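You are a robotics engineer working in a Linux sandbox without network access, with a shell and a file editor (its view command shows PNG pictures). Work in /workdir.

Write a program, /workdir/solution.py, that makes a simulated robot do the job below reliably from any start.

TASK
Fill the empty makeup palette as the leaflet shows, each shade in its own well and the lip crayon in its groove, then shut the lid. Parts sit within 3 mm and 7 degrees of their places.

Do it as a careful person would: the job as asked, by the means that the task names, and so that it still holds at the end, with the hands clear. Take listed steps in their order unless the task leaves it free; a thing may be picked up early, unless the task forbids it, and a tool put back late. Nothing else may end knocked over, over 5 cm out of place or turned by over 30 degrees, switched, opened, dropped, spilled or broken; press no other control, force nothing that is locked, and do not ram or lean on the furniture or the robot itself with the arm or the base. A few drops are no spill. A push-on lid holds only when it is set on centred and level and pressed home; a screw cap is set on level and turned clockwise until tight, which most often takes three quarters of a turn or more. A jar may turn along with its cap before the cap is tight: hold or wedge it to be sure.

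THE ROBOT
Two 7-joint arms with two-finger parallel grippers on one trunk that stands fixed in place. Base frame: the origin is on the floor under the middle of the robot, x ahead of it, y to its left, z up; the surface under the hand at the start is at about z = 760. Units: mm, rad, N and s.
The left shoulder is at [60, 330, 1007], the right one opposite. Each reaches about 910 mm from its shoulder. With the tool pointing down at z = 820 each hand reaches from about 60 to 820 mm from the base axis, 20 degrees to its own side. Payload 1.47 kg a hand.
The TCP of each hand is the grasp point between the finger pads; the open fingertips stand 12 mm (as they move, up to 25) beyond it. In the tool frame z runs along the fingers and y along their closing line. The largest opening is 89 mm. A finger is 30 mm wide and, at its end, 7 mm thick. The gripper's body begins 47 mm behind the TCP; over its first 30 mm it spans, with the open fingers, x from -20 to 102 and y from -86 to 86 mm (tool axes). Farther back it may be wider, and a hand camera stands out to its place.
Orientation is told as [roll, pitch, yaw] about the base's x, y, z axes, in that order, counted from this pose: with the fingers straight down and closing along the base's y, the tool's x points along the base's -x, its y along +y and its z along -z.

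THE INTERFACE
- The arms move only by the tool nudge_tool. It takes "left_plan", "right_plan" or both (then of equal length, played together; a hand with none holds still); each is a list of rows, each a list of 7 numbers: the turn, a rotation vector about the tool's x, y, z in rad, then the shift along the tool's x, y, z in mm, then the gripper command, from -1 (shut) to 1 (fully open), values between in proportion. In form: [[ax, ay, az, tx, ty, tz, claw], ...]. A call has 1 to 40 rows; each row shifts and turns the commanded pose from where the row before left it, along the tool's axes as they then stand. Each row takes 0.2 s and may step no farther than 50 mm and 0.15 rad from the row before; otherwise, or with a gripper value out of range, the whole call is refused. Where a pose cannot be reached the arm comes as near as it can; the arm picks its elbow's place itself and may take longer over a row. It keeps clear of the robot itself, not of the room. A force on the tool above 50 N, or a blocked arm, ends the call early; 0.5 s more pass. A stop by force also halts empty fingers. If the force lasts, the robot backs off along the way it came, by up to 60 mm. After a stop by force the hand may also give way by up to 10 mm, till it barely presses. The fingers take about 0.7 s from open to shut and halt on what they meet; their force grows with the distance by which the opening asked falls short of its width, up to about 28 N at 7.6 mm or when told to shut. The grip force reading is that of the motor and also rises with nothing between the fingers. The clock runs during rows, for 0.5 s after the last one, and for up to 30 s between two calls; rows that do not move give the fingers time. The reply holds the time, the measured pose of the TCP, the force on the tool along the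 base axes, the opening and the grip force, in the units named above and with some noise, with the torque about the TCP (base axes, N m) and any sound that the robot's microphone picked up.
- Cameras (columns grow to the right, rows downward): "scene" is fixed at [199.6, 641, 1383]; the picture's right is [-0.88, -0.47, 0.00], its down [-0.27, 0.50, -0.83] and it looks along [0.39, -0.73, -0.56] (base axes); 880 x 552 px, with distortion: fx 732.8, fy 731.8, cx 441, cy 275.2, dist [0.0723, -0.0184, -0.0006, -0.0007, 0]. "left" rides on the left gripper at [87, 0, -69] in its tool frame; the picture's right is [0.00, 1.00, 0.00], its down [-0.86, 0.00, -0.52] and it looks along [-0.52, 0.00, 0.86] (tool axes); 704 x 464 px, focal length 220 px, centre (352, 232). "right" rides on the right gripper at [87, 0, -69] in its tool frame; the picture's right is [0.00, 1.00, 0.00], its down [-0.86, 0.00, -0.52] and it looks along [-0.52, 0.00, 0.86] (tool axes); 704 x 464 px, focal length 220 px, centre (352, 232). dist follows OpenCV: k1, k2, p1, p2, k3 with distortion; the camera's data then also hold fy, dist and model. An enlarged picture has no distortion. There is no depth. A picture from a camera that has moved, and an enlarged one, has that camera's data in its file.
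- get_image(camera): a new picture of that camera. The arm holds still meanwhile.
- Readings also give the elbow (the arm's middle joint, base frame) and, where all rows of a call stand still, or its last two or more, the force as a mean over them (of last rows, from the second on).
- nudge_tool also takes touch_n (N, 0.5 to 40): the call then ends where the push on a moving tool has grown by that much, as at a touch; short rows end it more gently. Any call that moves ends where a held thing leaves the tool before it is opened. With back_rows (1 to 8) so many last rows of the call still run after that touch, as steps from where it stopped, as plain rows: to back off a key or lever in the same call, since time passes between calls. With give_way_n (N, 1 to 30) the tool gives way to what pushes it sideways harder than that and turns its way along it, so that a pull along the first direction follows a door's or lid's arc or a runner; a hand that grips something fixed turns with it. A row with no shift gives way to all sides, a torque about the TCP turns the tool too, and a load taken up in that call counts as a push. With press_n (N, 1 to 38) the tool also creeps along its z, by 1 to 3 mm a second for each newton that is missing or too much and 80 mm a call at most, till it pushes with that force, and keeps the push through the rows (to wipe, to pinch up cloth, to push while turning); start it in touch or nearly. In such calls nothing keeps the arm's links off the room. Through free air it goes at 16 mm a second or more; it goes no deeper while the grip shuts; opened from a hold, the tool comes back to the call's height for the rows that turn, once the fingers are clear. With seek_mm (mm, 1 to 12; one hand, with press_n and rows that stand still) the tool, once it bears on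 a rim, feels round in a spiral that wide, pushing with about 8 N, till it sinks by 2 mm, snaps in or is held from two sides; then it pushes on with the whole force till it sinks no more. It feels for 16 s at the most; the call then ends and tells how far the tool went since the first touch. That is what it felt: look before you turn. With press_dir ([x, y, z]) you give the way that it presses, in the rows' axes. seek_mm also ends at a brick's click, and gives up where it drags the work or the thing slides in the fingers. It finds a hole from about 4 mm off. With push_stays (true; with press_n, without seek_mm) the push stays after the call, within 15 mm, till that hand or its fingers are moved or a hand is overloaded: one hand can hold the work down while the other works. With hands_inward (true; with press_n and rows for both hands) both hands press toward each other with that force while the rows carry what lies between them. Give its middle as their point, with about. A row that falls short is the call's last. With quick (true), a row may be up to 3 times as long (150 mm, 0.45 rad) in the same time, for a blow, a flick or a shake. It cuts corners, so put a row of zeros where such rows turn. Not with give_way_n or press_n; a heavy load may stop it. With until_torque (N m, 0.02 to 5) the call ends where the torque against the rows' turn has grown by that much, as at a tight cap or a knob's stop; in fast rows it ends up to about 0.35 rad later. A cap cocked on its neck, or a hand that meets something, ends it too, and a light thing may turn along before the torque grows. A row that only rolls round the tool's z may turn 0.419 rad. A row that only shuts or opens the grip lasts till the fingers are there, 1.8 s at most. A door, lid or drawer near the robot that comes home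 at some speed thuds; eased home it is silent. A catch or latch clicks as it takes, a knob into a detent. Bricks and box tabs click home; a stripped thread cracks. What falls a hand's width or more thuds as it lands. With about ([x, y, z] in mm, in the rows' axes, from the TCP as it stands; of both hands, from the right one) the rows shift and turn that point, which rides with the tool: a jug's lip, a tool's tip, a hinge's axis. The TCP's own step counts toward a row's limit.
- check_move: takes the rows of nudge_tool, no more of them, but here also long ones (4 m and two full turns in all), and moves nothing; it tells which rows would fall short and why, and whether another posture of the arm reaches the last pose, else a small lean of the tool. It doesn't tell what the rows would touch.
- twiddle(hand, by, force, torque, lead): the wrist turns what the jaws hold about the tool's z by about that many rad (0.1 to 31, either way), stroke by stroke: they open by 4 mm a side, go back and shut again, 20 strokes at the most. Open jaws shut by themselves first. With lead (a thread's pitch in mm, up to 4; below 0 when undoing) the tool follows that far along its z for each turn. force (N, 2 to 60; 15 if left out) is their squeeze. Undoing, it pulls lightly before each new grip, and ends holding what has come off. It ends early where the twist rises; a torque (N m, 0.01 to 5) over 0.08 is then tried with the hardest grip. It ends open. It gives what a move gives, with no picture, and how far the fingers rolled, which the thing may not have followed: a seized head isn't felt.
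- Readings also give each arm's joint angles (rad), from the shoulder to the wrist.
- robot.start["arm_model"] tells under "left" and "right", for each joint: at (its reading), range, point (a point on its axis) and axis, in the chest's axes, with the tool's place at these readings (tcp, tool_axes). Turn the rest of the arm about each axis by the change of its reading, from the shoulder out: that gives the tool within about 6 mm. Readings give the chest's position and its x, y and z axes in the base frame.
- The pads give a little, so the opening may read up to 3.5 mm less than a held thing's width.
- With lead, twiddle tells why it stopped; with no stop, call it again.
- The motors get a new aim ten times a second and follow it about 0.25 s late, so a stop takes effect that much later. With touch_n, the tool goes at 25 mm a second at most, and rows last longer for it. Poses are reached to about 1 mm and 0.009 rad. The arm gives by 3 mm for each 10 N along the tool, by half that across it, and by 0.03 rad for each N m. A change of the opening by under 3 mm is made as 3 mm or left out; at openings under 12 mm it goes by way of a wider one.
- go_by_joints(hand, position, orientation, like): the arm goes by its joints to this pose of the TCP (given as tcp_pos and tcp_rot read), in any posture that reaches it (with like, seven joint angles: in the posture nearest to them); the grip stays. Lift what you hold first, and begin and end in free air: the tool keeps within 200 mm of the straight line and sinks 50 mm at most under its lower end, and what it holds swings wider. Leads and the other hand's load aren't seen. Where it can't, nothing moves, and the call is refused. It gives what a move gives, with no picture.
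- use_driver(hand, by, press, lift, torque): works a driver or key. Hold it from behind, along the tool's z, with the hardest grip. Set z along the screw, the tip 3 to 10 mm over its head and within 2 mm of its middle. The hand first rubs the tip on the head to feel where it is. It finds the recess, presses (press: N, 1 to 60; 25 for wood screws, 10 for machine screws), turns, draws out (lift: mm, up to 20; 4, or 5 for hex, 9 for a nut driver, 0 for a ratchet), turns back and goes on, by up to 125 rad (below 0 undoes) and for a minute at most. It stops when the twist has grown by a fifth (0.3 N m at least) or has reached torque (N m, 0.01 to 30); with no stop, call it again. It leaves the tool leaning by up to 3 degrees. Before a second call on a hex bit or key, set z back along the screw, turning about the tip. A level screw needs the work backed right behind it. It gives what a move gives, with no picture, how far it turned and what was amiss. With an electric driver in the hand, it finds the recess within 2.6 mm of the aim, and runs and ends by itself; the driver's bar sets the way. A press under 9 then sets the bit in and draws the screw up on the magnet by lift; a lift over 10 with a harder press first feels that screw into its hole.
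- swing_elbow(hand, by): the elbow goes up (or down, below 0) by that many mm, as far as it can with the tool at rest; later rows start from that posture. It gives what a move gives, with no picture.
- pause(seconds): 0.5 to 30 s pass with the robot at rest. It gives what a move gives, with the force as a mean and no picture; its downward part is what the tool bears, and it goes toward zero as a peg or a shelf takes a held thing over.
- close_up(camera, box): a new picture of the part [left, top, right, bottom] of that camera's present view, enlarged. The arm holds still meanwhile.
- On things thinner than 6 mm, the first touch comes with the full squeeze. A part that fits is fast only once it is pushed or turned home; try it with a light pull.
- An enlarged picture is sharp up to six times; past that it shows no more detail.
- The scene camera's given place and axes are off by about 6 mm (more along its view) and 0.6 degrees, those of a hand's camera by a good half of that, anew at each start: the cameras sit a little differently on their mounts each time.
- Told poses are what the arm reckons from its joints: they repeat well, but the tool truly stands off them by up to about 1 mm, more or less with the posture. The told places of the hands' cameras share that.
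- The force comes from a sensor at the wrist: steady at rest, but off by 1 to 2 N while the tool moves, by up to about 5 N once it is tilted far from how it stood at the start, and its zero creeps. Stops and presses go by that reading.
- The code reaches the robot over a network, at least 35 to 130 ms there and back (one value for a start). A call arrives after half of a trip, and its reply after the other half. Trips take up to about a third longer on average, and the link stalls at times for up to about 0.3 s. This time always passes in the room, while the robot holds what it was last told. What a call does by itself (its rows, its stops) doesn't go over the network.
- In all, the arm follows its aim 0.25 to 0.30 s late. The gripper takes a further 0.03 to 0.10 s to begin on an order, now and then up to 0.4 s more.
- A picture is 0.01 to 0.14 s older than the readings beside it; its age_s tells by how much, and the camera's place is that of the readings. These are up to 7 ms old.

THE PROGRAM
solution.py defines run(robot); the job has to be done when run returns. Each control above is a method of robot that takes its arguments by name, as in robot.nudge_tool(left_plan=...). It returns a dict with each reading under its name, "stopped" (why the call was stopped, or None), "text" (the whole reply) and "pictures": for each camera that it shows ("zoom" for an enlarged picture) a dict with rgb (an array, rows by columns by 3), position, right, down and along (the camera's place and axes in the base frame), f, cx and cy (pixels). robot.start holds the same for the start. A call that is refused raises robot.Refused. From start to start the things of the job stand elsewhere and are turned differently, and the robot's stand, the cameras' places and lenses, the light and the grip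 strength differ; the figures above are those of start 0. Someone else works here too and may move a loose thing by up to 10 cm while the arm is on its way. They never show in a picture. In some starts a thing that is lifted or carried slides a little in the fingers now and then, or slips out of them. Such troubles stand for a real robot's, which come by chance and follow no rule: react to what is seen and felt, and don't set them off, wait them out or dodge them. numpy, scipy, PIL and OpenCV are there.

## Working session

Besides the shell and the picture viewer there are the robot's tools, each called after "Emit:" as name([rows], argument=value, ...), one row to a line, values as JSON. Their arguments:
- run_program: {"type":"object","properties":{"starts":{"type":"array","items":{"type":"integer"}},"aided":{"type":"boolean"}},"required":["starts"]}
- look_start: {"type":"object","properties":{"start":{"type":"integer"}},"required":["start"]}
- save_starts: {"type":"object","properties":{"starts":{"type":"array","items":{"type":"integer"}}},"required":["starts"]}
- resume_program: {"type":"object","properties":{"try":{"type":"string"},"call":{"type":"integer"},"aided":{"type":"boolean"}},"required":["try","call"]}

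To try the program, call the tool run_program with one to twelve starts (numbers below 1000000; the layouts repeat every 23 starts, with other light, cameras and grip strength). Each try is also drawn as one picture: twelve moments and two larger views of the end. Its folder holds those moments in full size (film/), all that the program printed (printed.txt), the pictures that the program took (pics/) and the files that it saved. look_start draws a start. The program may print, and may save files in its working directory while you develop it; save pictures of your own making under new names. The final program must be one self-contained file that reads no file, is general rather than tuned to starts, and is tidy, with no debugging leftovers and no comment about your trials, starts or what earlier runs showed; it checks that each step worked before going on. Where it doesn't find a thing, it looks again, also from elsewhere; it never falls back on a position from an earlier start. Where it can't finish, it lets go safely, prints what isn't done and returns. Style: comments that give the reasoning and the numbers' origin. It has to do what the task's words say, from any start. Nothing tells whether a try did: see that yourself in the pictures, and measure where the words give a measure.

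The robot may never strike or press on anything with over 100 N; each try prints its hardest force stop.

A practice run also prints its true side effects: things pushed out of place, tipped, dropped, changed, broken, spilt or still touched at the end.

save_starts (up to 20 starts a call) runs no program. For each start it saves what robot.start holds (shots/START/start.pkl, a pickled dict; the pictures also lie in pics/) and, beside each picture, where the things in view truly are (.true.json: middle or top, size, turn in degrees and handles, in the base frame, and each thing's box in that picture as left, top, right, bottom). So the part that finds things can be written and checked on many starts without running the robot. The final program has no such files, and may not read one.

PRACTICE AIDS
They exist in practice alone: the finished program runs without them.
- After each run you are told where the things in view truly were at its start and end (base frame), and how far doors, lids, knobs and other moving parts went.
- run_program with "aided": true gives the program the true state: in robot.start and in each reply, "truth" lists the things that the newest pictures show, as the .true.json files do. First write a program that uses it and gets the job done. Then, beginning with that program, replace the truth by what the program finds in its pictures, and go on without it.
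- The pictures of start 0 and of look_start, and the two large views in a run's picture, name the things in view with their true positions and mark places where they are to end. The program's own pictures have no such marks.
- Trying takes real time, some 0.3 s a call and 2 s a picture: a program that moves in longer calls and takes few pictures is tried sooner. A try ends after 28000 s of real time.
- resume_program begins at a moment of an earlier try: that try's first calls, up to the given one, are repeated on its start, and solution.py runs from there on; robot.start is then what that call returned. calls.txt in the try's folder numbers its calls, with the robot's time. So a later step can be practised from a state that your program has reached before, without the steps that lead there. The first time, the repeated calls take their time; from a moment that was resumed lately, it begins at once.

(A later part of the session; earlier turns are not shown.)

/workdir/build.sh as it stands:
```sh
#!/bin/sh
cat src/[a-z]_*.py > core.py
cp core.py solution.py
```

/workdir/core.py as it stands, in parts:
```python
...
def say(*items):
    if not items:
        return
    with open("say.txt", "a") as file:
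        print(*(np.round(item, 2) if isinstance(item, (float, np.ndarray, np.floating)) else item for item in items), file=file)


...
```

View /workdir/v/recov.png

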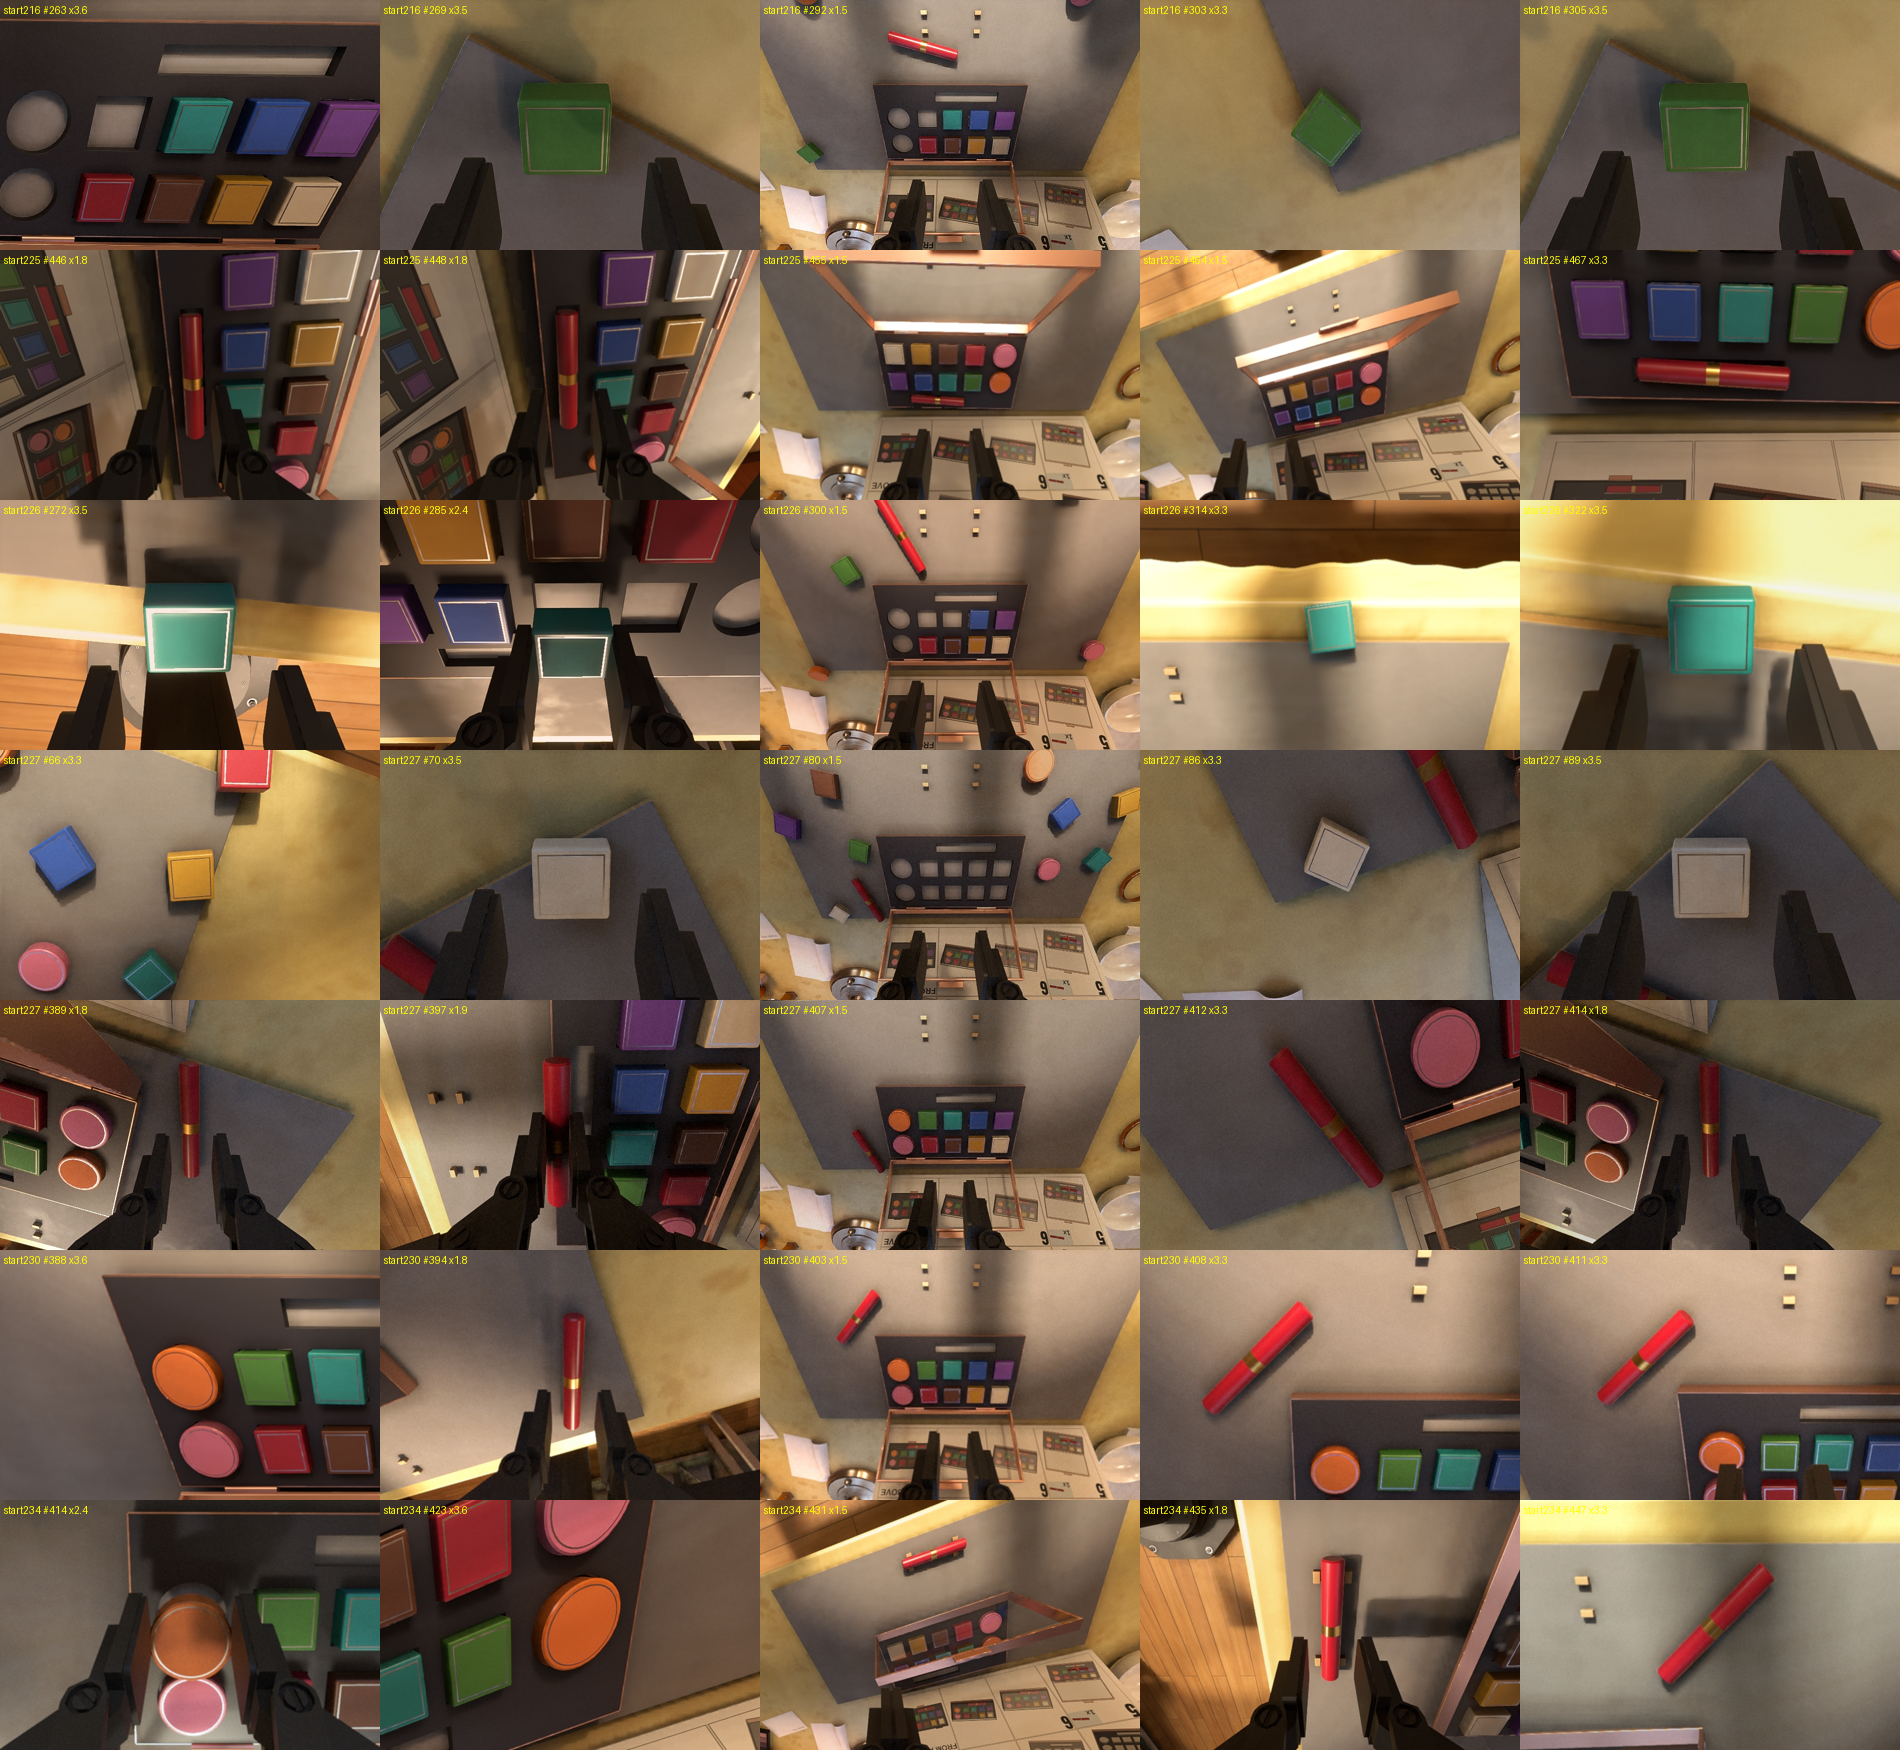

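```bash
cd /workdir && cmp final.py final_v70.py && ./build.sh && tail -2 solution.py
```

```text
    finally:
        pickle.dump(LOG, open("dump.pkl", "wb"))
```

Emit:
run_program(starts=[216,225,226,227,230], aided=true)

```text
start 216: the program ran to its end; ended at 752 s after 497 calls; force stops 0; side effects: none; picture: runs/072_start216/film.png
truly, at the start (base frame, mm): refill case middle [637.0, 80.0, 773.0], turned -90.0 degrees; eyeshadow refill middle [548.0, -205.0, 770.0], turned 48.0 degrees; eyeshadow refill middle [494.0, 318.0, 773.0], turned -99.0 degrees; eyeshadow refill middle [584.0, -95.0, 773.0], turned -29.0 degrees; eyeshadow refill middle [518.0, 171.0, 773.0], turned -64.0 degrees; eyeshadow refill middle [620.0, 232.0, 773.0], turned 18.0 degrees; eyeshadow refill middle [719.0, 323.0, 773.0], turned -162.0 degrees; eyeshadow refill middle [464.0, 62.0, 772.0], turned 104.0 degrees; eyeshadow refill middle [694.0, -180.0, 773.0], turned 31.0 degrees; blush refill middle [462.0, 243.0, 772.0], turned 42.0 degrees; blush refill middle [462.0, -101.0, 772.0], turned 144.0 degrees; lip crayon middle [524.0, 43.0, 773.0], turned 77.0 degrees
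truly, at the end (base frame, mm): refill case middle [637.0, 80.0, 773.0], turned -90.0 degrees; eyeshadow refill middle [672.0, 168.0, 781.0], turned 90.0 degrees; eyeshadow refill middle [671.0, 126.0, 781.0], turned -180.0 degrees; eyeshadow refill middle [671.0, 84.0, 781.0], turned -90.0 degrees; eyeshadow refill middle [671.0, 41.0, 781.0], turned -90.0 degrees; eyeshadow refill middle [625.0, 167.0, 781.0], turned 0.0 degrees; eyeshadow refill middle [625.0, 126.0, 781.0], turned -180.0 degrees; eyeshadow refill middle [625.0, 84.0, 781.0], turned 90.0 degrees; eyeshadow refill middle [625.0, 41.0, 781.0], turned 0.0 degrees; blush refill middle [671.0, -5.0, 781.0], turned -169.0 degrees; blush refill middle [625.0, -5.0, 781.0], turned 146.0 degrees; lip crayon middle [591.0, 105.0, 781.0], turned 90.0 degrees; bangle middle [688.0, 516.0, 765.0], turned -69.0 degrees
truly, parts that move: refill case lid turns from 0 (shut) to 120 (open) degrees: 120 at the start, -0 to 120 on the way, -0 at the end; mirror light knob turns from 0 (shut) to 120 (open) degrees: 0 at the start, 0 to 0 on the way, 0 at the end; mirror head turns from 0 (shut) to 180 (open) degrees: 0 at the start, 0 to 0 on the way, 0 at the end

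start 225: the program ran to its end; ended at 670 s after 420 calls; force stops 0; side effects: none; picture: runs/072_start225/film.png
truly, at the start (base frame, mm): refill case middle [608.0, -108.0, 773.0], turned 89.0 degrees; eyeshadow refill middle [505.0, -254.0, 773.0], turned 18.0 degrees; eyeshadow refill middle [436.0, 0.0, 773.0], turned 167.0 degrees; eyeshadow refill middle [486.0, -361.0, 773.0], turned 180.0 degrees; eyeshadow refill middle [545.0, 83.0, 773.0], turned -173.0 degrees; eyeshadow refill middle [642.0, -269.0, 773.0], turned -90.0 degrees; eyeshadow refill middle [413.0, 60.0, 772.0], turned 133.0 degrees; eyeshadow refill middle [479.0, 136.0, 773.0], turned 131.0 degrees; eyeshadow refill middle [657.0, -402.0, 767.0], turned -41.0 degrees; blush refill middle [488.0, 64.0, 773.0], turned -132.0 degrees; blush refill middle [424.0, -110.0, 773.0], turned -178.0 degrees; lip crayon middle [422.0, -228.0, 773.0], turned -86.0 degrees; refill case lid middle [500.0, -106.0, 833.0], turned to 120.0 degrees (shut 0.0, open 120.0); project board middle [552.0, -101.0, 765.0], turned -90.0 degrees; bangle middle [629.0, 238.0, 765.0], turned -79.0 degrees
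truly, at the end (base frame, mm): refill case middle [609.0, -108.0, 773.0], turned 89.0 degrees; eyeshadow refill middle [573.0, -196.0, 781.0], turned -1.0 degrees; eyeshadow refill middle [572.0, -153.0, 781.0], turned -2.0 degrees; eyeshadow refill middle [574.0, -111.0, 781.0], turned 179.0 degrees; eyeshadow refill middle [575.0, -69.0, 781.0], turned 179.0 degrees; eyeshadow refill middle [618.0, -197.0, 781.0], turned -91.0 degrees; eyeshadow refill middle [619.0, -155.0, 781.0], turned 89.0 degrees; eyeshadow refill middle [620.0, -113.0, 781.0], turned 89.0 degrees; eyeshadow refill middle [621.0, -71.0, 781.0], turned -1.0 degrees; blush refill middle [576.0, -22.0, 781.0], turned -75.0 degrees; blush refill middle [621.0, -24.0, 781.0], turned -134.0 degrees; lip crayon middle [655.0, -133.0, 781.0], turned -91.0 degrees; bangle middle [629.0, 238.0, 765.0], turned -79.0 degrees; swatch card middle [715.0, -560.0, 760.0], turned -84.0 degrees
truly, parts that move: refill case lid turns from 0 (shut) to 120 (open) degrees: 120 at the start, 0 to 120 on the way, -0 at the end; mirror light knob turns from 0 (shut) to 120 (open) degrees: 0 at the start, 0 to 0 on the way, 0 at the end; mirror head turns from 0 (shut) to 180 (open) degrees: 0 at the start, 0 to 0 on the way, 0 at the end

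start 226: the program ran to its end; ended at 655 s after 440 calls; force stops 0; side effects: none; picture: runs/072_start226/film.png
truly, at the start (base frame, mm): refill case middle [587.0, -70.0, 773.0], turned -90.0 degrees; eyeshadow refill middle [460.0, 14.0, 773.0], turned -148.0 degrees; eyeshadow refill middle [507.0, 89.0, 773.0], turned 42.0 degrees; eyeshadow refill middle [496.0, -274.0, 773.0], turned -18.0 degrees; eyeshadow refill middle [465.0, 185.0, 773.0], turned 163.0 degrees; eyeshadow refill middle [470.0, -66.0, 773.0], turned 103.0 degrees; eyeshadow refill middle [523.0, 207.0, 771.0], turned -87.0 degrees; eyeshadow refill middle [406.0, 77.0, 770.0], turned -82.0 degrees; eyeshadow refill middle [505.0, -221.0, 773.0], turned -155.0 degrees; blush refill middle [638.0, 193.0, 773.0], turned 117.0 degrees; blush refill middle [690.0, -333.0, 772.0], turned 148.0 degrees; lip crayon middle [464.0, -134.0, 773.0], turned 30.0 degrees; project board middle [552.0, -70.0, 765.0], turned -90.0 degrees; refill case lid middle [696.0, -70.0, 833.0], turned to 120.0 degrees (shut 0.0, open 120.0); palette leaflet middle [800.0, 5.0, 893.0], turned -90.0 degrees
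truly, at the end (base frame, mm): refill case middle [587.0, -70.0, 773.0], turned -90.0 degrees; eyeshadow refill middle [622.0, 18.0, 781.0], turned 180.0 degrees; eyeshadow refill middle [622.0, -24.0, 781.0], turned 0.0 degrees; eyeshadow refill middle [622.0, -66.0, 781.0], turned 90.0 degrees; eyeshadow refill middle [622.0, -108.0, 781.0], turned -180.0 degrees; eyeshadow refill middle [576.0, 18.0, 781.0], turned 90.0 degrees; eyeshadow refill middle [576.0, -23.0, 781.0], turned -90.0 degrees; eyeshadow refill middle [576.0, -66.0, 781.0], turned -90.0 degrees; eyeshadow refill middle [576.0, -108.0, 781.0], turned 180.0 degrees; blush refill middle [622.0, -155.0, 781.0], turned 117.0 degrees; blush refill middle [577.0, -155.0, 781.0], turned 149.0 degrees; lip crayon middle [541.0, -45.0, 781.0], turned 90.0 degrees; bangle middle [606.0, 348.0, 765.0], turned -124.0 degrees; swatch card middle [715.0, -510.0, 760.0], turned -84.0 degrees; brush washing bowl middle [761.0, 315.0, 789.0], turned -8.0 degrees
truly, parts that move: refill case lid turns from 0 (shut) to 120 (open) degrees: 120 at the start, -0 to 120 on the way, -0 at the end; mirror head turns from 0 (shut) to 180 (open) degrees: 0 at the start, 0 to 0 on the way, 0 at the end; mirror light knob turns from 0 (shut) to 120 (open) degrees: 0 at the start, 0 to 0 on the way, 0 at the end

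start 227: the program ran to its end; ended at 567 s after 372 calls; force stops 0; side effects: none; picture: runs/072_start227/film.png
truly, at the start (base frame, mm): refill case middle [637.0, -20.0, 773.0], turned -90.0 degrees; eyeshadow refill middle [726.0, -247.0, 773.0], turned -29.0 degrees; eyeshadow refill middle [530.0, 234.0, 773.0], turned -159.0 degrees; eyeshadow refill middle [507.0, -192.0, 773.0], turned 170.0 degrees; eyeshadow refill middle [458.0, 244.0, 771.0], turned 17.0 degrees; eyeshadow refill middle [559.0, -270.0, 773.0], turned 156.0 degrees; eyeshadow refill middle [544.0, 150.0, 773.0], turned 46.0 degrees; eyeshadow refill middle [613.0, 227.0, 773.0], turned -123.0 degrees; eyeshadow refill middle [597.0, -170.0, 773.0], turned 71.0 degrees; blush refill middle [629.0, 148.0, 773.0], turned -68.0 degrees; blush refill middle [487.0, 96.0, 773.0], turned 75.0 degrees; lip crayon middle [692.0, -178.0, 773.0], turned -162.0 degrees; bangle middle [663.0, 336.0, 765.0], turned -69.0 degrees; project board middle [602.0, -20.0, 765.0], turned -90.0 degrees
truly, at the end (base frame, mm): refill case middle [637.0, -20.0, 773.0], turned -90.0 degrees; eyeshadow refill middle [673.0, 68.0, 781.0], turned -90.0 degrees; eyeshadow refill middle [673.0, 26.0, 781.0], turned -180.0 degrees; eyeshadow refill middle [672.0, -16.0, 781.0], turned 180.0 degrees; eyeshadow refill middle [672.0, -58.0, 781.0], turned -180.0 degrees; eyeshadow refill middle [626.0, 68.0, 781.0], turned -179.0 degrees; eyeshadow refill middle [627.0, 25.0, 781.0], turned 90.0 degrees; eyeshadow refill middle [627.0, -16.0, 781.0], turned -90.0 degrees; eyeshadow refill middle [626.0, -59.0, 781.0], turned 90.0 degrees; blush refill middle [673.0, -105.0,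 781.0], turned -99.0 degrees; blush refill middle [627.0, -105.0, 781.0], turned 77.0 degrees; lip crayon middle [592.0, 6.0, 781.0], turned -90.0 degrees; bangle middle [663.0, 336.0, 765.0], turned -69.0 degrees; swatch card middle [765.0, -460.0, 760.0], turned -84.0 degrees
truly, parts that move: refill case lid turns from 0 (shut) to 120 (open) degrees: 120 at the start, -0 to 120 on the way, -0 at the end; mirror light knob turns from 0 (shut) to 120 (open) degrees: 0 at the start, 0 to 0 on the way, 0 at the end; mirror head turns from 0 (shut) to 180 (open) degrees: 0 at the start, 0 to 0 on the way, 0 at the end

start 230: the program ran to its end; ended at 744 s after 478 calls; force stops 0; side effects: none; picture: runs/072_start230/film.png
truly, at the start (base frame, mm): refill case middle [637.0, -20.0, 773.0], turned -90.0 degrees; eyeshadow refill middle [731.0, -293.0, 773.0], turned -73.0 degrees; eyeshadow refill middle [468.0, 165.0, 773.0], turned 78.0 degrees; eyeshadow refill middle [528.0, -147.0, 773.0], turned 82.0 degrees; eyeshadow refill middle [474.0, 98.0, 773.0], turned 76.0 degrees; eyeshadow refill middle [538.0, 15.0, 773.0], turned -64.0 degrees; eyeshadow refill middle [570.0, 242.0, 773.0], turned 41.0 degrees; eyeshadow refill middle [668.0, 156.0, 773.0], turned -16.0 degrees; eyeshadow refill middle [721.0, -218.0, 773.0], turned -157.0 degrees; blush refill middle [664.0, 268.0, 769.0], turned -123.0 degrees; blush refill middle [458.0, -115.0, 771.0], turned -6.0 degrees; lip crayon middle [534.0, -250.0, 773.0], turned -24.0 degrees; project board middle [602.0, -20.0, 765.0], turned -90.0 degrees; refill case lid middle [746.0, -20.0, 833.0], turned to 120.0 degrees (shut 0.0, open 120.0); bangle middle [643.0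, 413.0, 765.0], turned -77.0 degrees
truly, at the end (base frame, mm): refill case middle [638.0, -20.0, 773.0], turned -90.0 degrees; eyeshadow refill middle [673.0, 68.0, 781.0], turned 0.0 degrees; eyeshadow refill middle [672.0, 26.0, 781.0], turned 0.0 degrees; eyeshadow refill middle [673.0, -17.0, 781.0], turned 90.0 degrees; eyeshadow refill middle [673.0, -58.0, 781.0], turned 90.0 degrees; eyeshadow refill middle [627.0, 67.0, 781.0], turned -90.0 degrees; eyeshadow refill middle [627.0, 26.0, 781.0], turned 0.0 degrees; eyeshadow refill middle [627.0, -17.0, 781.0], turned 0.0 degrees; eyeshadow refill middle [627.0, -57.0, 781.0], turned 180.0 degrees; blush refill middle [673.0, -105.0, 781.0], turned 147.0 degrees; blush refill middle [626.0, -106.0, 781.0], turned -8.0 degrees; lip crayon middle [592.0, 4.0, 781.0], turned -90.0 degrees; bangle middle [643.0, 413.0, 765.0], turned -77.0 degrees; swatch card middle [765.0, -460.0, 760.0], turned -84.0 degrees
truly, parts that move: refill case lid turns from 0 (shut) to 120 (open) degrees: 120 at the start, -0 to 120 on the way, -0 at the end; mirror light knob turns from 0 (shut) to 120 (open) degrees: 0 at the start, 0 to 0 on the way, 0 at the end; mirror head turns from 0 (shut) to 180 (open) degrees: 0 at the start, 0 to 0 on the way, 0 at the end
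```

```bash
cd /workdir && cp final_v70.py solution.py && for s in 216 225 226 227 230; do echo "== $s: $(wc -l < runs/071_start$s/calls.txt 2>/dev/null || wc -l < runs/070_start$s/calls.txt) vs $(wc -l < runs/072_start$s/calls.txt)"; grep -B7 -A1 TROUBLE runs/072_start$s/say.txt | cut -c1-200; done 2>/dev/null
```

```text
== 216: 400 vs 497
   stir [ 0.03 -0.04  2.25] [-0.7, 0.4, 2.3]
   stir [0.53 0.56 2.45] [0.5, 1.0, 2.1]
  held [-0.56 -0.09  0.18] [-0.01  0.03  0.  ] 2.88
   case [-0.46  0.4  -0.61] [-0.22  0.18 -0.01]
   in [ 0.21 -0.2   2.67] drop 2.02
   stir [ 0.41 -0.4   2.47] [1.1, -0.5, 1.9]
   stir [0.41 0.2  2.47] [0.0, 1.4, 2.3]
TROUBLE the part doesn't go into its well
  down [ 0.  -0.3  0. ] [-0.6, 1.5, 2.2]
== 225: 503 vs 420
== 226: 530 vs 440
== 227: 429 vs 372
== 230: 450 vs 478
   in [0.59 0.62 5.1 ] drop 2.26
   stir [-0.51 -0.08  1.6 ] [-2.6, -1.1, 2.6]
   case [ 0.15  0.7  -0.05] [-0.13 -0.02  0.15]
  seat 3 [0.91 0.75 0.  ] [-0.03 -0.   -0.36] 2.91
well 4 [539.33  15.82 771.83] [ 0.   -0.09] False 290.3 282.5
  direct 1.95 left 42.0
short [539.81  15.88 829.5    3.61  -0.     0.01] [-6.01 -1.48  0.6  -0.01  0.    0.  ] [0.857, 0.515, -0.312, 1.778, 0.206, 0.892, 0.908]
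TROUBLE the left arm fell short
  lid seen 120.32 0.75
```

```bash
cd /workdir && cmp solution.py final_v70.py && grep -B22 -A14 "doesn't go into" runs/072_start216/say.txt | cut -c1-170; python3 - <<'EOF'
import glob, re, numpy as np
num=lambda l:[float(x) for x in re.findall(r'-?\d+\.\d*', l)]
rows=[]
for f in sorted(glob.glob('runs/0[3-7]*/say.txt')):
    L=open(f).read().splitlines(); w=None
    for i,l in enumerate(L):
        if l.startswith('well'): w=int(l.split()[1])
        if l.startswith('   in ') and 'drop' in l:
            z,d=num(l)[2],num(l)[3]; st=[]; k=i+1
            while k<len(L) and (L[k].startswith('   stir') or L[k].startswith('    ')):
                if L[k].startswith('   stir'): st.append(num(L[k])[2])
                k+=1
            nxt=[x for x in L[k:k+3] if x.startswith(('  seat','  held','TROUBLE'))]
            out=nxt[0] if nxt else ''
            res='again' if out.startswith('  held') else 'trouble' if out.startswith('TROUBLE') else ('seat %.1f'%num(out)[2] if len(num(out))>2 else 'unseen')
            rows.append((f[5:-8],w,d,z,st,res))
print(len(rows))
for r in rows:
    if r[4] and (len(r[4])>1 or r[4][-1]>2 or not r[5].startswith('seat') or abs(float(r[5][5:]))>1): print(r)
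new=[r for r in rows if r[0].startswith('072')]
print('new bite:', len(new), 'stirred', sum(bool(r[4]) for r in new)); print(sorted((r[2],r[3],*r[4]) for r in new))
EOF
```

```text
   case [ 0.2  -0.38 -0.58] [-0.1   0.11  0.2 ]
   in [-0.11 -0.11  0.93] drop 0.79
   case [-0.13 -0.05  0.17] [-0.19 -0.05 -0.53]
  seat 8 [ 0.12  0.11 -0.07] [-0.03  0.01  0.  ] 3.0
well 9 [ 461.05 -101.56  771.08] [-0.11  0.07] True 401.7 398.7
  direct 2.82 left 48.0
  take left [ 461.4  -101.31  771.57] change [-0.25  0.48  0.36] [-0.54  0.29 -0.  ] 2.98
  held [-0.39  0.06  0.79] [ 1.03 -0.1   0.  ] 2.9
   case [ 0.51  0.28 -0.49] [-0.15  0.11  0.36]
   in [ 0.12 -0.36  2.83] drop 2.14
   stir [ 0.72 -0.56  2.53] [0.4, -0.6, 2.9]
   stir [ 0.52 -0.26  2.53] [1.0, -0.8, 1.9]
  held [ 0.29 -0.18 -0.25] [-0.19 -0.02  0.  ] 2.92
   case [-0.15 -0.21 -0.57] [-0.13  0.12 -0.04]
   in [-0.27 -0.34  2.15] drop 1.86
   stir [ 0.03 -0.04  2.25] [-0.7, 0.4, 2.3]
   stir [0.53 0.56 2.45] [0.5, 1.0, 2.1]
  held [-0.56 -0.09  0.18] [-0.01  0.03  0.  ] 2.88
   case [-0.46  0.4  -0.61] [-0.22  0.18 -0.01]
   in [ 0.21 -0.2   2.67] drop 2.02
   stir [ 0.41 -0.4   2.47] [1.1, -0.5, 1.9]
   stir [0.41 0.2  2.47] [0.0, 1.4, 2.3]
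TROUBLE the part doesn't go into its well
  down [ 0.  -0.3  0. ] [-0.6, 1.5, 2.2]
  lid seen 119.86 0.87
well 9 [ 461.05 -101.88  770.28] [ 0.04 -0.05] False 480.7 496.4
  direct 2.87 left 48.0
  take left [ 461.53 -101.41  771.67] change [-0.46  0.89  1.18] [-1.23  0.72 -0.  ] 3.0
  held [-0.47  0.22 -0.63] [ 0.26 -0.06 -0.  ] 2.85
   case [ 0.23  0.28 -0.5 ] [-0.17  0.13  0.11]
   in [ 0.16 -0.4   1.03] drop 0.55
   case [-0.12 -0.98 -0.25] [-0.21  0.07 -0.16]
  seat 9 [ 0.3   0.19 -0.02] [-0.02 -0.01  0.  ] 3.0
well 10 [523.64  42.28 773.2 ] [0. 0.] False 539.3 505.6
  direct 2.83 left 26.0
  take left [524.57  41.7  773.  ] change [-1.04  0.35 -0.2 ] [-1.96  0.   -0.02] 2.97
  held [-0.37 -1.08  0.39] [ 0.48 -0.   -0.02] 2.54
608
('030_start17', 10, 4.18, 4.62, [3.92], 'seat 0.2')
('030_start18', 8, 1.87, 2.26, [2.16], 'seat 0.0')
('030_start19', 10, 4.16, 4.29, [3.29], 'seat 0.2')
('035_start24', 10, 4.33, 4.49, [3.59], 'seat 0.2')
('035_start27', 10, 5.25, 5.44, [4.14], 'unseen')
('036_start47', 10, 5.49, 5.1, [3.7], 'seat 0.2')
('037_start50', 10, 3.04, 2.47, [2.37], 'seat 0.2')
('037_start52', 10, 2.33, 3.66, [3.06, 1.46], 'seat 0.2')
('037_start57', 2, 0.0, 3.13, [3.13, 3.13], 'again')
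('037_start57', 10, 2.98, 3.65, [2.85], 'seat 0.3')
('037_start63', 10, 3.45, 3.44, [2.14], 'seat 0.2')
('037_start64', 9, 0.0, 4.99, [4.99, 4.69], 'again')
('037_start64', 9, 0.0, 4.87, [4.17, -0.83], 'seat -0.0')
('051_start70', 10, 3.67, 3.31, [2.21], 'seat 0.1')
('051_start72', 9, 0.0, 4.43, [4.33, 4.33], 'again')
('051_start73', 10, 3.13, 2.61, [2.31], 'unseen')
('051_start76', 1, 0.0, 5.05, [4.75, 0.05], 'seat -0.1')
('051_start76', 10, 2.61, 2.86, [2.66], 'seat 0.2')
('053_start88', 10, 3.73, 2.7, [2.6], 'seat 0.2')
('054_start70', 2, 0.0, 4.95, [5.05, 5.65], 'again')
('054_start70', 10, 2.59, 3.0, [1.4], 'unseen')
('054_start72', 7, 0.5, 4.75, [3.95, -0.15], 'seat -0.1')
('054_start73', 3, 0.0, 19.38, [18.98, 18.88], 'again')
('054_start73', 7, 0.96, 18.84, [18.84, 18.84], 'again')
('054_start73', 7, 1.51, 19.43, [19.43, 19.43], 'again')
('054_start73', 7, 1.83, 19.41, [19.51, 19.51], 'trouble')
('054_start73', 8, 2.04, 2.39, [2.29], 'seat -0.0')
('054_start73', 9, 1.65, 14.43, [13.63, 4.23], 'again')
('054_start73', 9, 1.39, 4.19, [3.89, 3.89], 'again')
('054_start73', 9, 1.89, 5.13, [4.53, 4.23], 'trouble')
('054_start73', 10, 4.86, 3.75, [3.65], 'unseen')
('054_start87', 10, 3.07, 2.34, [2.24], 'seat 0.2')
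('059_start102', 10, 3.12, 2.46, [2.46], 'seat 0.2')
('059_start103', 5, 3.37, 5.45, [3.75, 3.55], 'seat -0.0')
('059_start103', 10, 1.56, 6.27, [5.87, 0.57], 'seat 0.2')
('059_start110', 10, 3.35, 3.08, [3.08], 'seat 0.2')
('059_start116', 10, 3.79, 3.45, [2.75], 'seat 0.2')
('060_start106', 10, 3.04, 6.35, [2.75], 'seat 0.1')
('063_start205', 10, 3.78, 2.95, [2.95], 'seat 0.2')
('064_start101', 2, 2.69, 3.08, [2.18], 'seat -0.0')
('072_start216', 9, 2.14, 2.83, [2.53, 2.53], 'again')
('072_start216', 9, 1.86, 2.15, [2.25, 2.45], 'again')
('072_start216', 9, 2.02, 2.67, [2.47, 2.47], 'trouble')
('072_start216', 10, 2.63, 2.82, [2.02], 'seat 0.2')
('072_start225', 8, 2.63, 2.78, [2.68], 'seat 0.1')
('072_start226', 10, 5.37, 4.89, [4.39], 'seat 0.2')
('072_start227', 8, 2.27, 2.25, [2.05], 'seat -0.1')
('072_start230', 7, 0.64, 3.99, [3.99, 4.09], 'again')
new bite: 59 stirred 27
[(0.0, 0.08), (0.0, 0.77), (0.0, 3.04, -0.96), (0.0, 3.19, -0.91), (0.0, 3.93, -0.17), (0.0, 4.34, -0.06), (0.0, 4.88, -1.32), (0.15, -0.17), (0.19, 0.37), (0.21, 4.23, -0.47), (0.28, 4.25, -0.35), (0.29, 0.78), (0.41, 0.53), (0.49, 4.32, 0.32), (0.54, 0.7), (0.54, 4.34, -0.16), (0.55, 1.03), (0.58, 4.59, -0.41), (0.6, 0.67), (0.64, 3.99, 3.99, 4.09), (0.65, 0.88), (0.71, 1.4), (0.77, 0.9), (0.79, 0.93), (0.84, 0.99), (0.84, 3.87, -0.53), (0.9, 0.64), (0.9, 4.78, -0.32), (0.94, 0.9), (1.02, 0.55), (1.07, 0.65), (1.07, 1.45), (1.08, 0.92), (1.08, 1.08), (1.08, 1.1), (1.11, 1.58), (1.12, 0.91), (1.12, 1.86), (1.18, 4.97, 0.57), (1.22, 4.73, -0.27), (1.27, 4.65, 0.05), (1.39, 0.99), (1.65, 1.54), (1.69, 1.36), (1.73, 1.54), (1.75, 1.74), (1.77, 4.54, 1.14), (1.82, 1.87), (1.86, 2.15, 2.25, 2.45), (1.9, 1.66), (2.02, 2.67, 2.47, 2.47), (2.14, 2.83, 2.53, 2.53), (2.19, 3.02, 0.82), (2.26, 5.1, 1.6),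 (2.27, 2.25, 2.05), (2.63, 2.78, 2.68), (2.63, 2.82, 2.02), (2.76, 2.82, 1.62), (5.37, 4.89, 4.39)]
```

```bash
cd /workdir && cmp solution.py final_v70.py && echo same && wc -l solution.py && ls src && grep -n "def sink" -A75 src/h_job.py
```

```text
same
2143 solution.py
a_head.py
b_fit.py
c_find.py
d_leaflet.py
e_plan.py
f_arm.py
g_scene.py
h_job.py
z_dev.py
102:    def sink(arm, seated, lowest):
103-        """Lower the tool toward the pose at which its part is seated, as far as `lowest`. Gives whether it went in."""
104-        # Each halt on the way down tells more about how far the arm stays behind its aim.
105-        for height, step in ((10, 8), (5, 3), (1.5, 2)):
106-            if arm.creep(shifted(seated, (WELL_DEPTH + height) * EZ), step):
107-                raise Trouble("the part slipped out")
108-        arm.creep(lowest, 1.2, touch_n=3)
109-        say("   in", (arm.pose - seated)[:3, 3], "drop", (lowest - seated)[2, 3])
110-        # The play is hardly more than the arm's own error, so a part often lands on the rim, where the tool
111-        # reads 4 to 5 mm high. Stirred there, it sinks till it is on the floor or the fingertips are on the deck.
112-        below = seated[2, 3] + 2
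113-        for radius in (1.2, 2.2):
114-            if arm.pose[2, 3] > below and arm.grips(arm.part.kind):
115-                arm.press(3, radius * STIR)
116-                say("   stir", (arm.pose - seated)[:3, 3], arm.reading("force"))
117-                below = max(below, lowest[2, 3] + 0.3)
118-        return arm.pose[2, 3] <= below or not arm.grips(arm.part.kind)
119-
120-    def insert(self, arm, well, place):
121-        """Lower the held part into its well; `place` is its pose there in the palette's frame."""
122-        kind = arm.part.kind
123-        for _ in range(3):
124-            hover = above_set(self.case @ place @ inverse(arm.held))
125-            if kind == "crayon":    # it would hide its groove from the camera, so it waits a little beside it
126-                hover = min((shifted(hover, aside * self.case[:3, 0]) for aside in (-16, 16)),
127-                            key=lambda pose: strain(arm.hand, stance_of(arm.hand, pose))[0])
128-            self.go(arm, hover)
129-            arm.rest()
130-            seat = self.measure_over_well(arm, well) @ place
131-            tool = seat @ inverse(arm.held)
132-            lowest = lifted_clear(tool, kind, seat[2, 3] + WELL_DEPTH - HALF[kind][2])
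133-            width = breadth(kind) + RELEASE_OPENING
134-            solids = self.solids(without=[arm.part], margin=0.3)
135-            if (lowest[2, 3] - tool[2, 3] > WELL_DEPTH - 0.5
136-                    or np.isinf(approach_cost(arm.hand, shifted(lowest, EZ), above_set(lowest), width, solids))):
137-                raise Trouble("the part has slid too far in the fingers")
138-            if self.sink(arm, tool, lowest):
139-                return
140-            arm.creep(shifted(arm.pose, 12 * EZ), 6)
141-        raise Trouble("the part doesn't go into its well")
142-
143-    @staticmethod
144-    def let_go(arm):
145-        part = arm.part
146-        part.pose = arm.pose @ arm.held
147-        arm.open_to(breadth(part.kind) + RELEASE_OPENING)
148-        arm.part = None
149-        arm.creep(shifted(arm.pose, SET_HOVER * EZ), 10)
150-
151-    def check_seat(self, part, well):
152-        """Count a part as seated or as loose. Seen aslant, one that stands too high shows out of place."""
153-        self.handled, seen = part, None
154-        place = seat_of(self.case, well)[:3, 3]
155-        inward = 1 if place[1] < 0 else -1
156-        for x, y in ((-90, 0), (-70, 70)) if part.kind == "crayon" else ((20, 160), (-70, -90)):
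157-            view = self.overlook(place, 3.6, (x, y * inward))
158-            case = self.track_case(view, {*self.seated, well})
159-            if case is None:
160-                continue
161-            seat = min(twins(part.kind, seat_of(case, well)), key=lambda twin: np.abs(twin - part.pose).sum())
162-            # Height and tilt are less surely seen than whether the whole outline fits at the floor's height.
163-            for spread, least in ((IN_WELL, 2.55), (ANYHOW, WELL_SEEN)):
164-                seen = fit_part(view, part.kind, seat, spread, [self.deck()])
165-                say("  seat", well, *((*diff(seat, seen.pose), seen.quality) if seen else ()))
166-                if seen is not None and seen.quality > least and sits(part.kind, seat, seen.pose):
167-                    part.absorb(seen)
168-                    if well not in self.seated:
169-                        self.loose.remove(part)
170-                        self.seated[well] = part
171-                    return
172-        if case is None:
173-            raise Trouble("the palette isn't where it was")
174-        if self.seated.pop(well, None):
175-            self.loose.append(part)
176-        if seen is None:
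177-            raise Trouble("the part doesn't show in its well")
```

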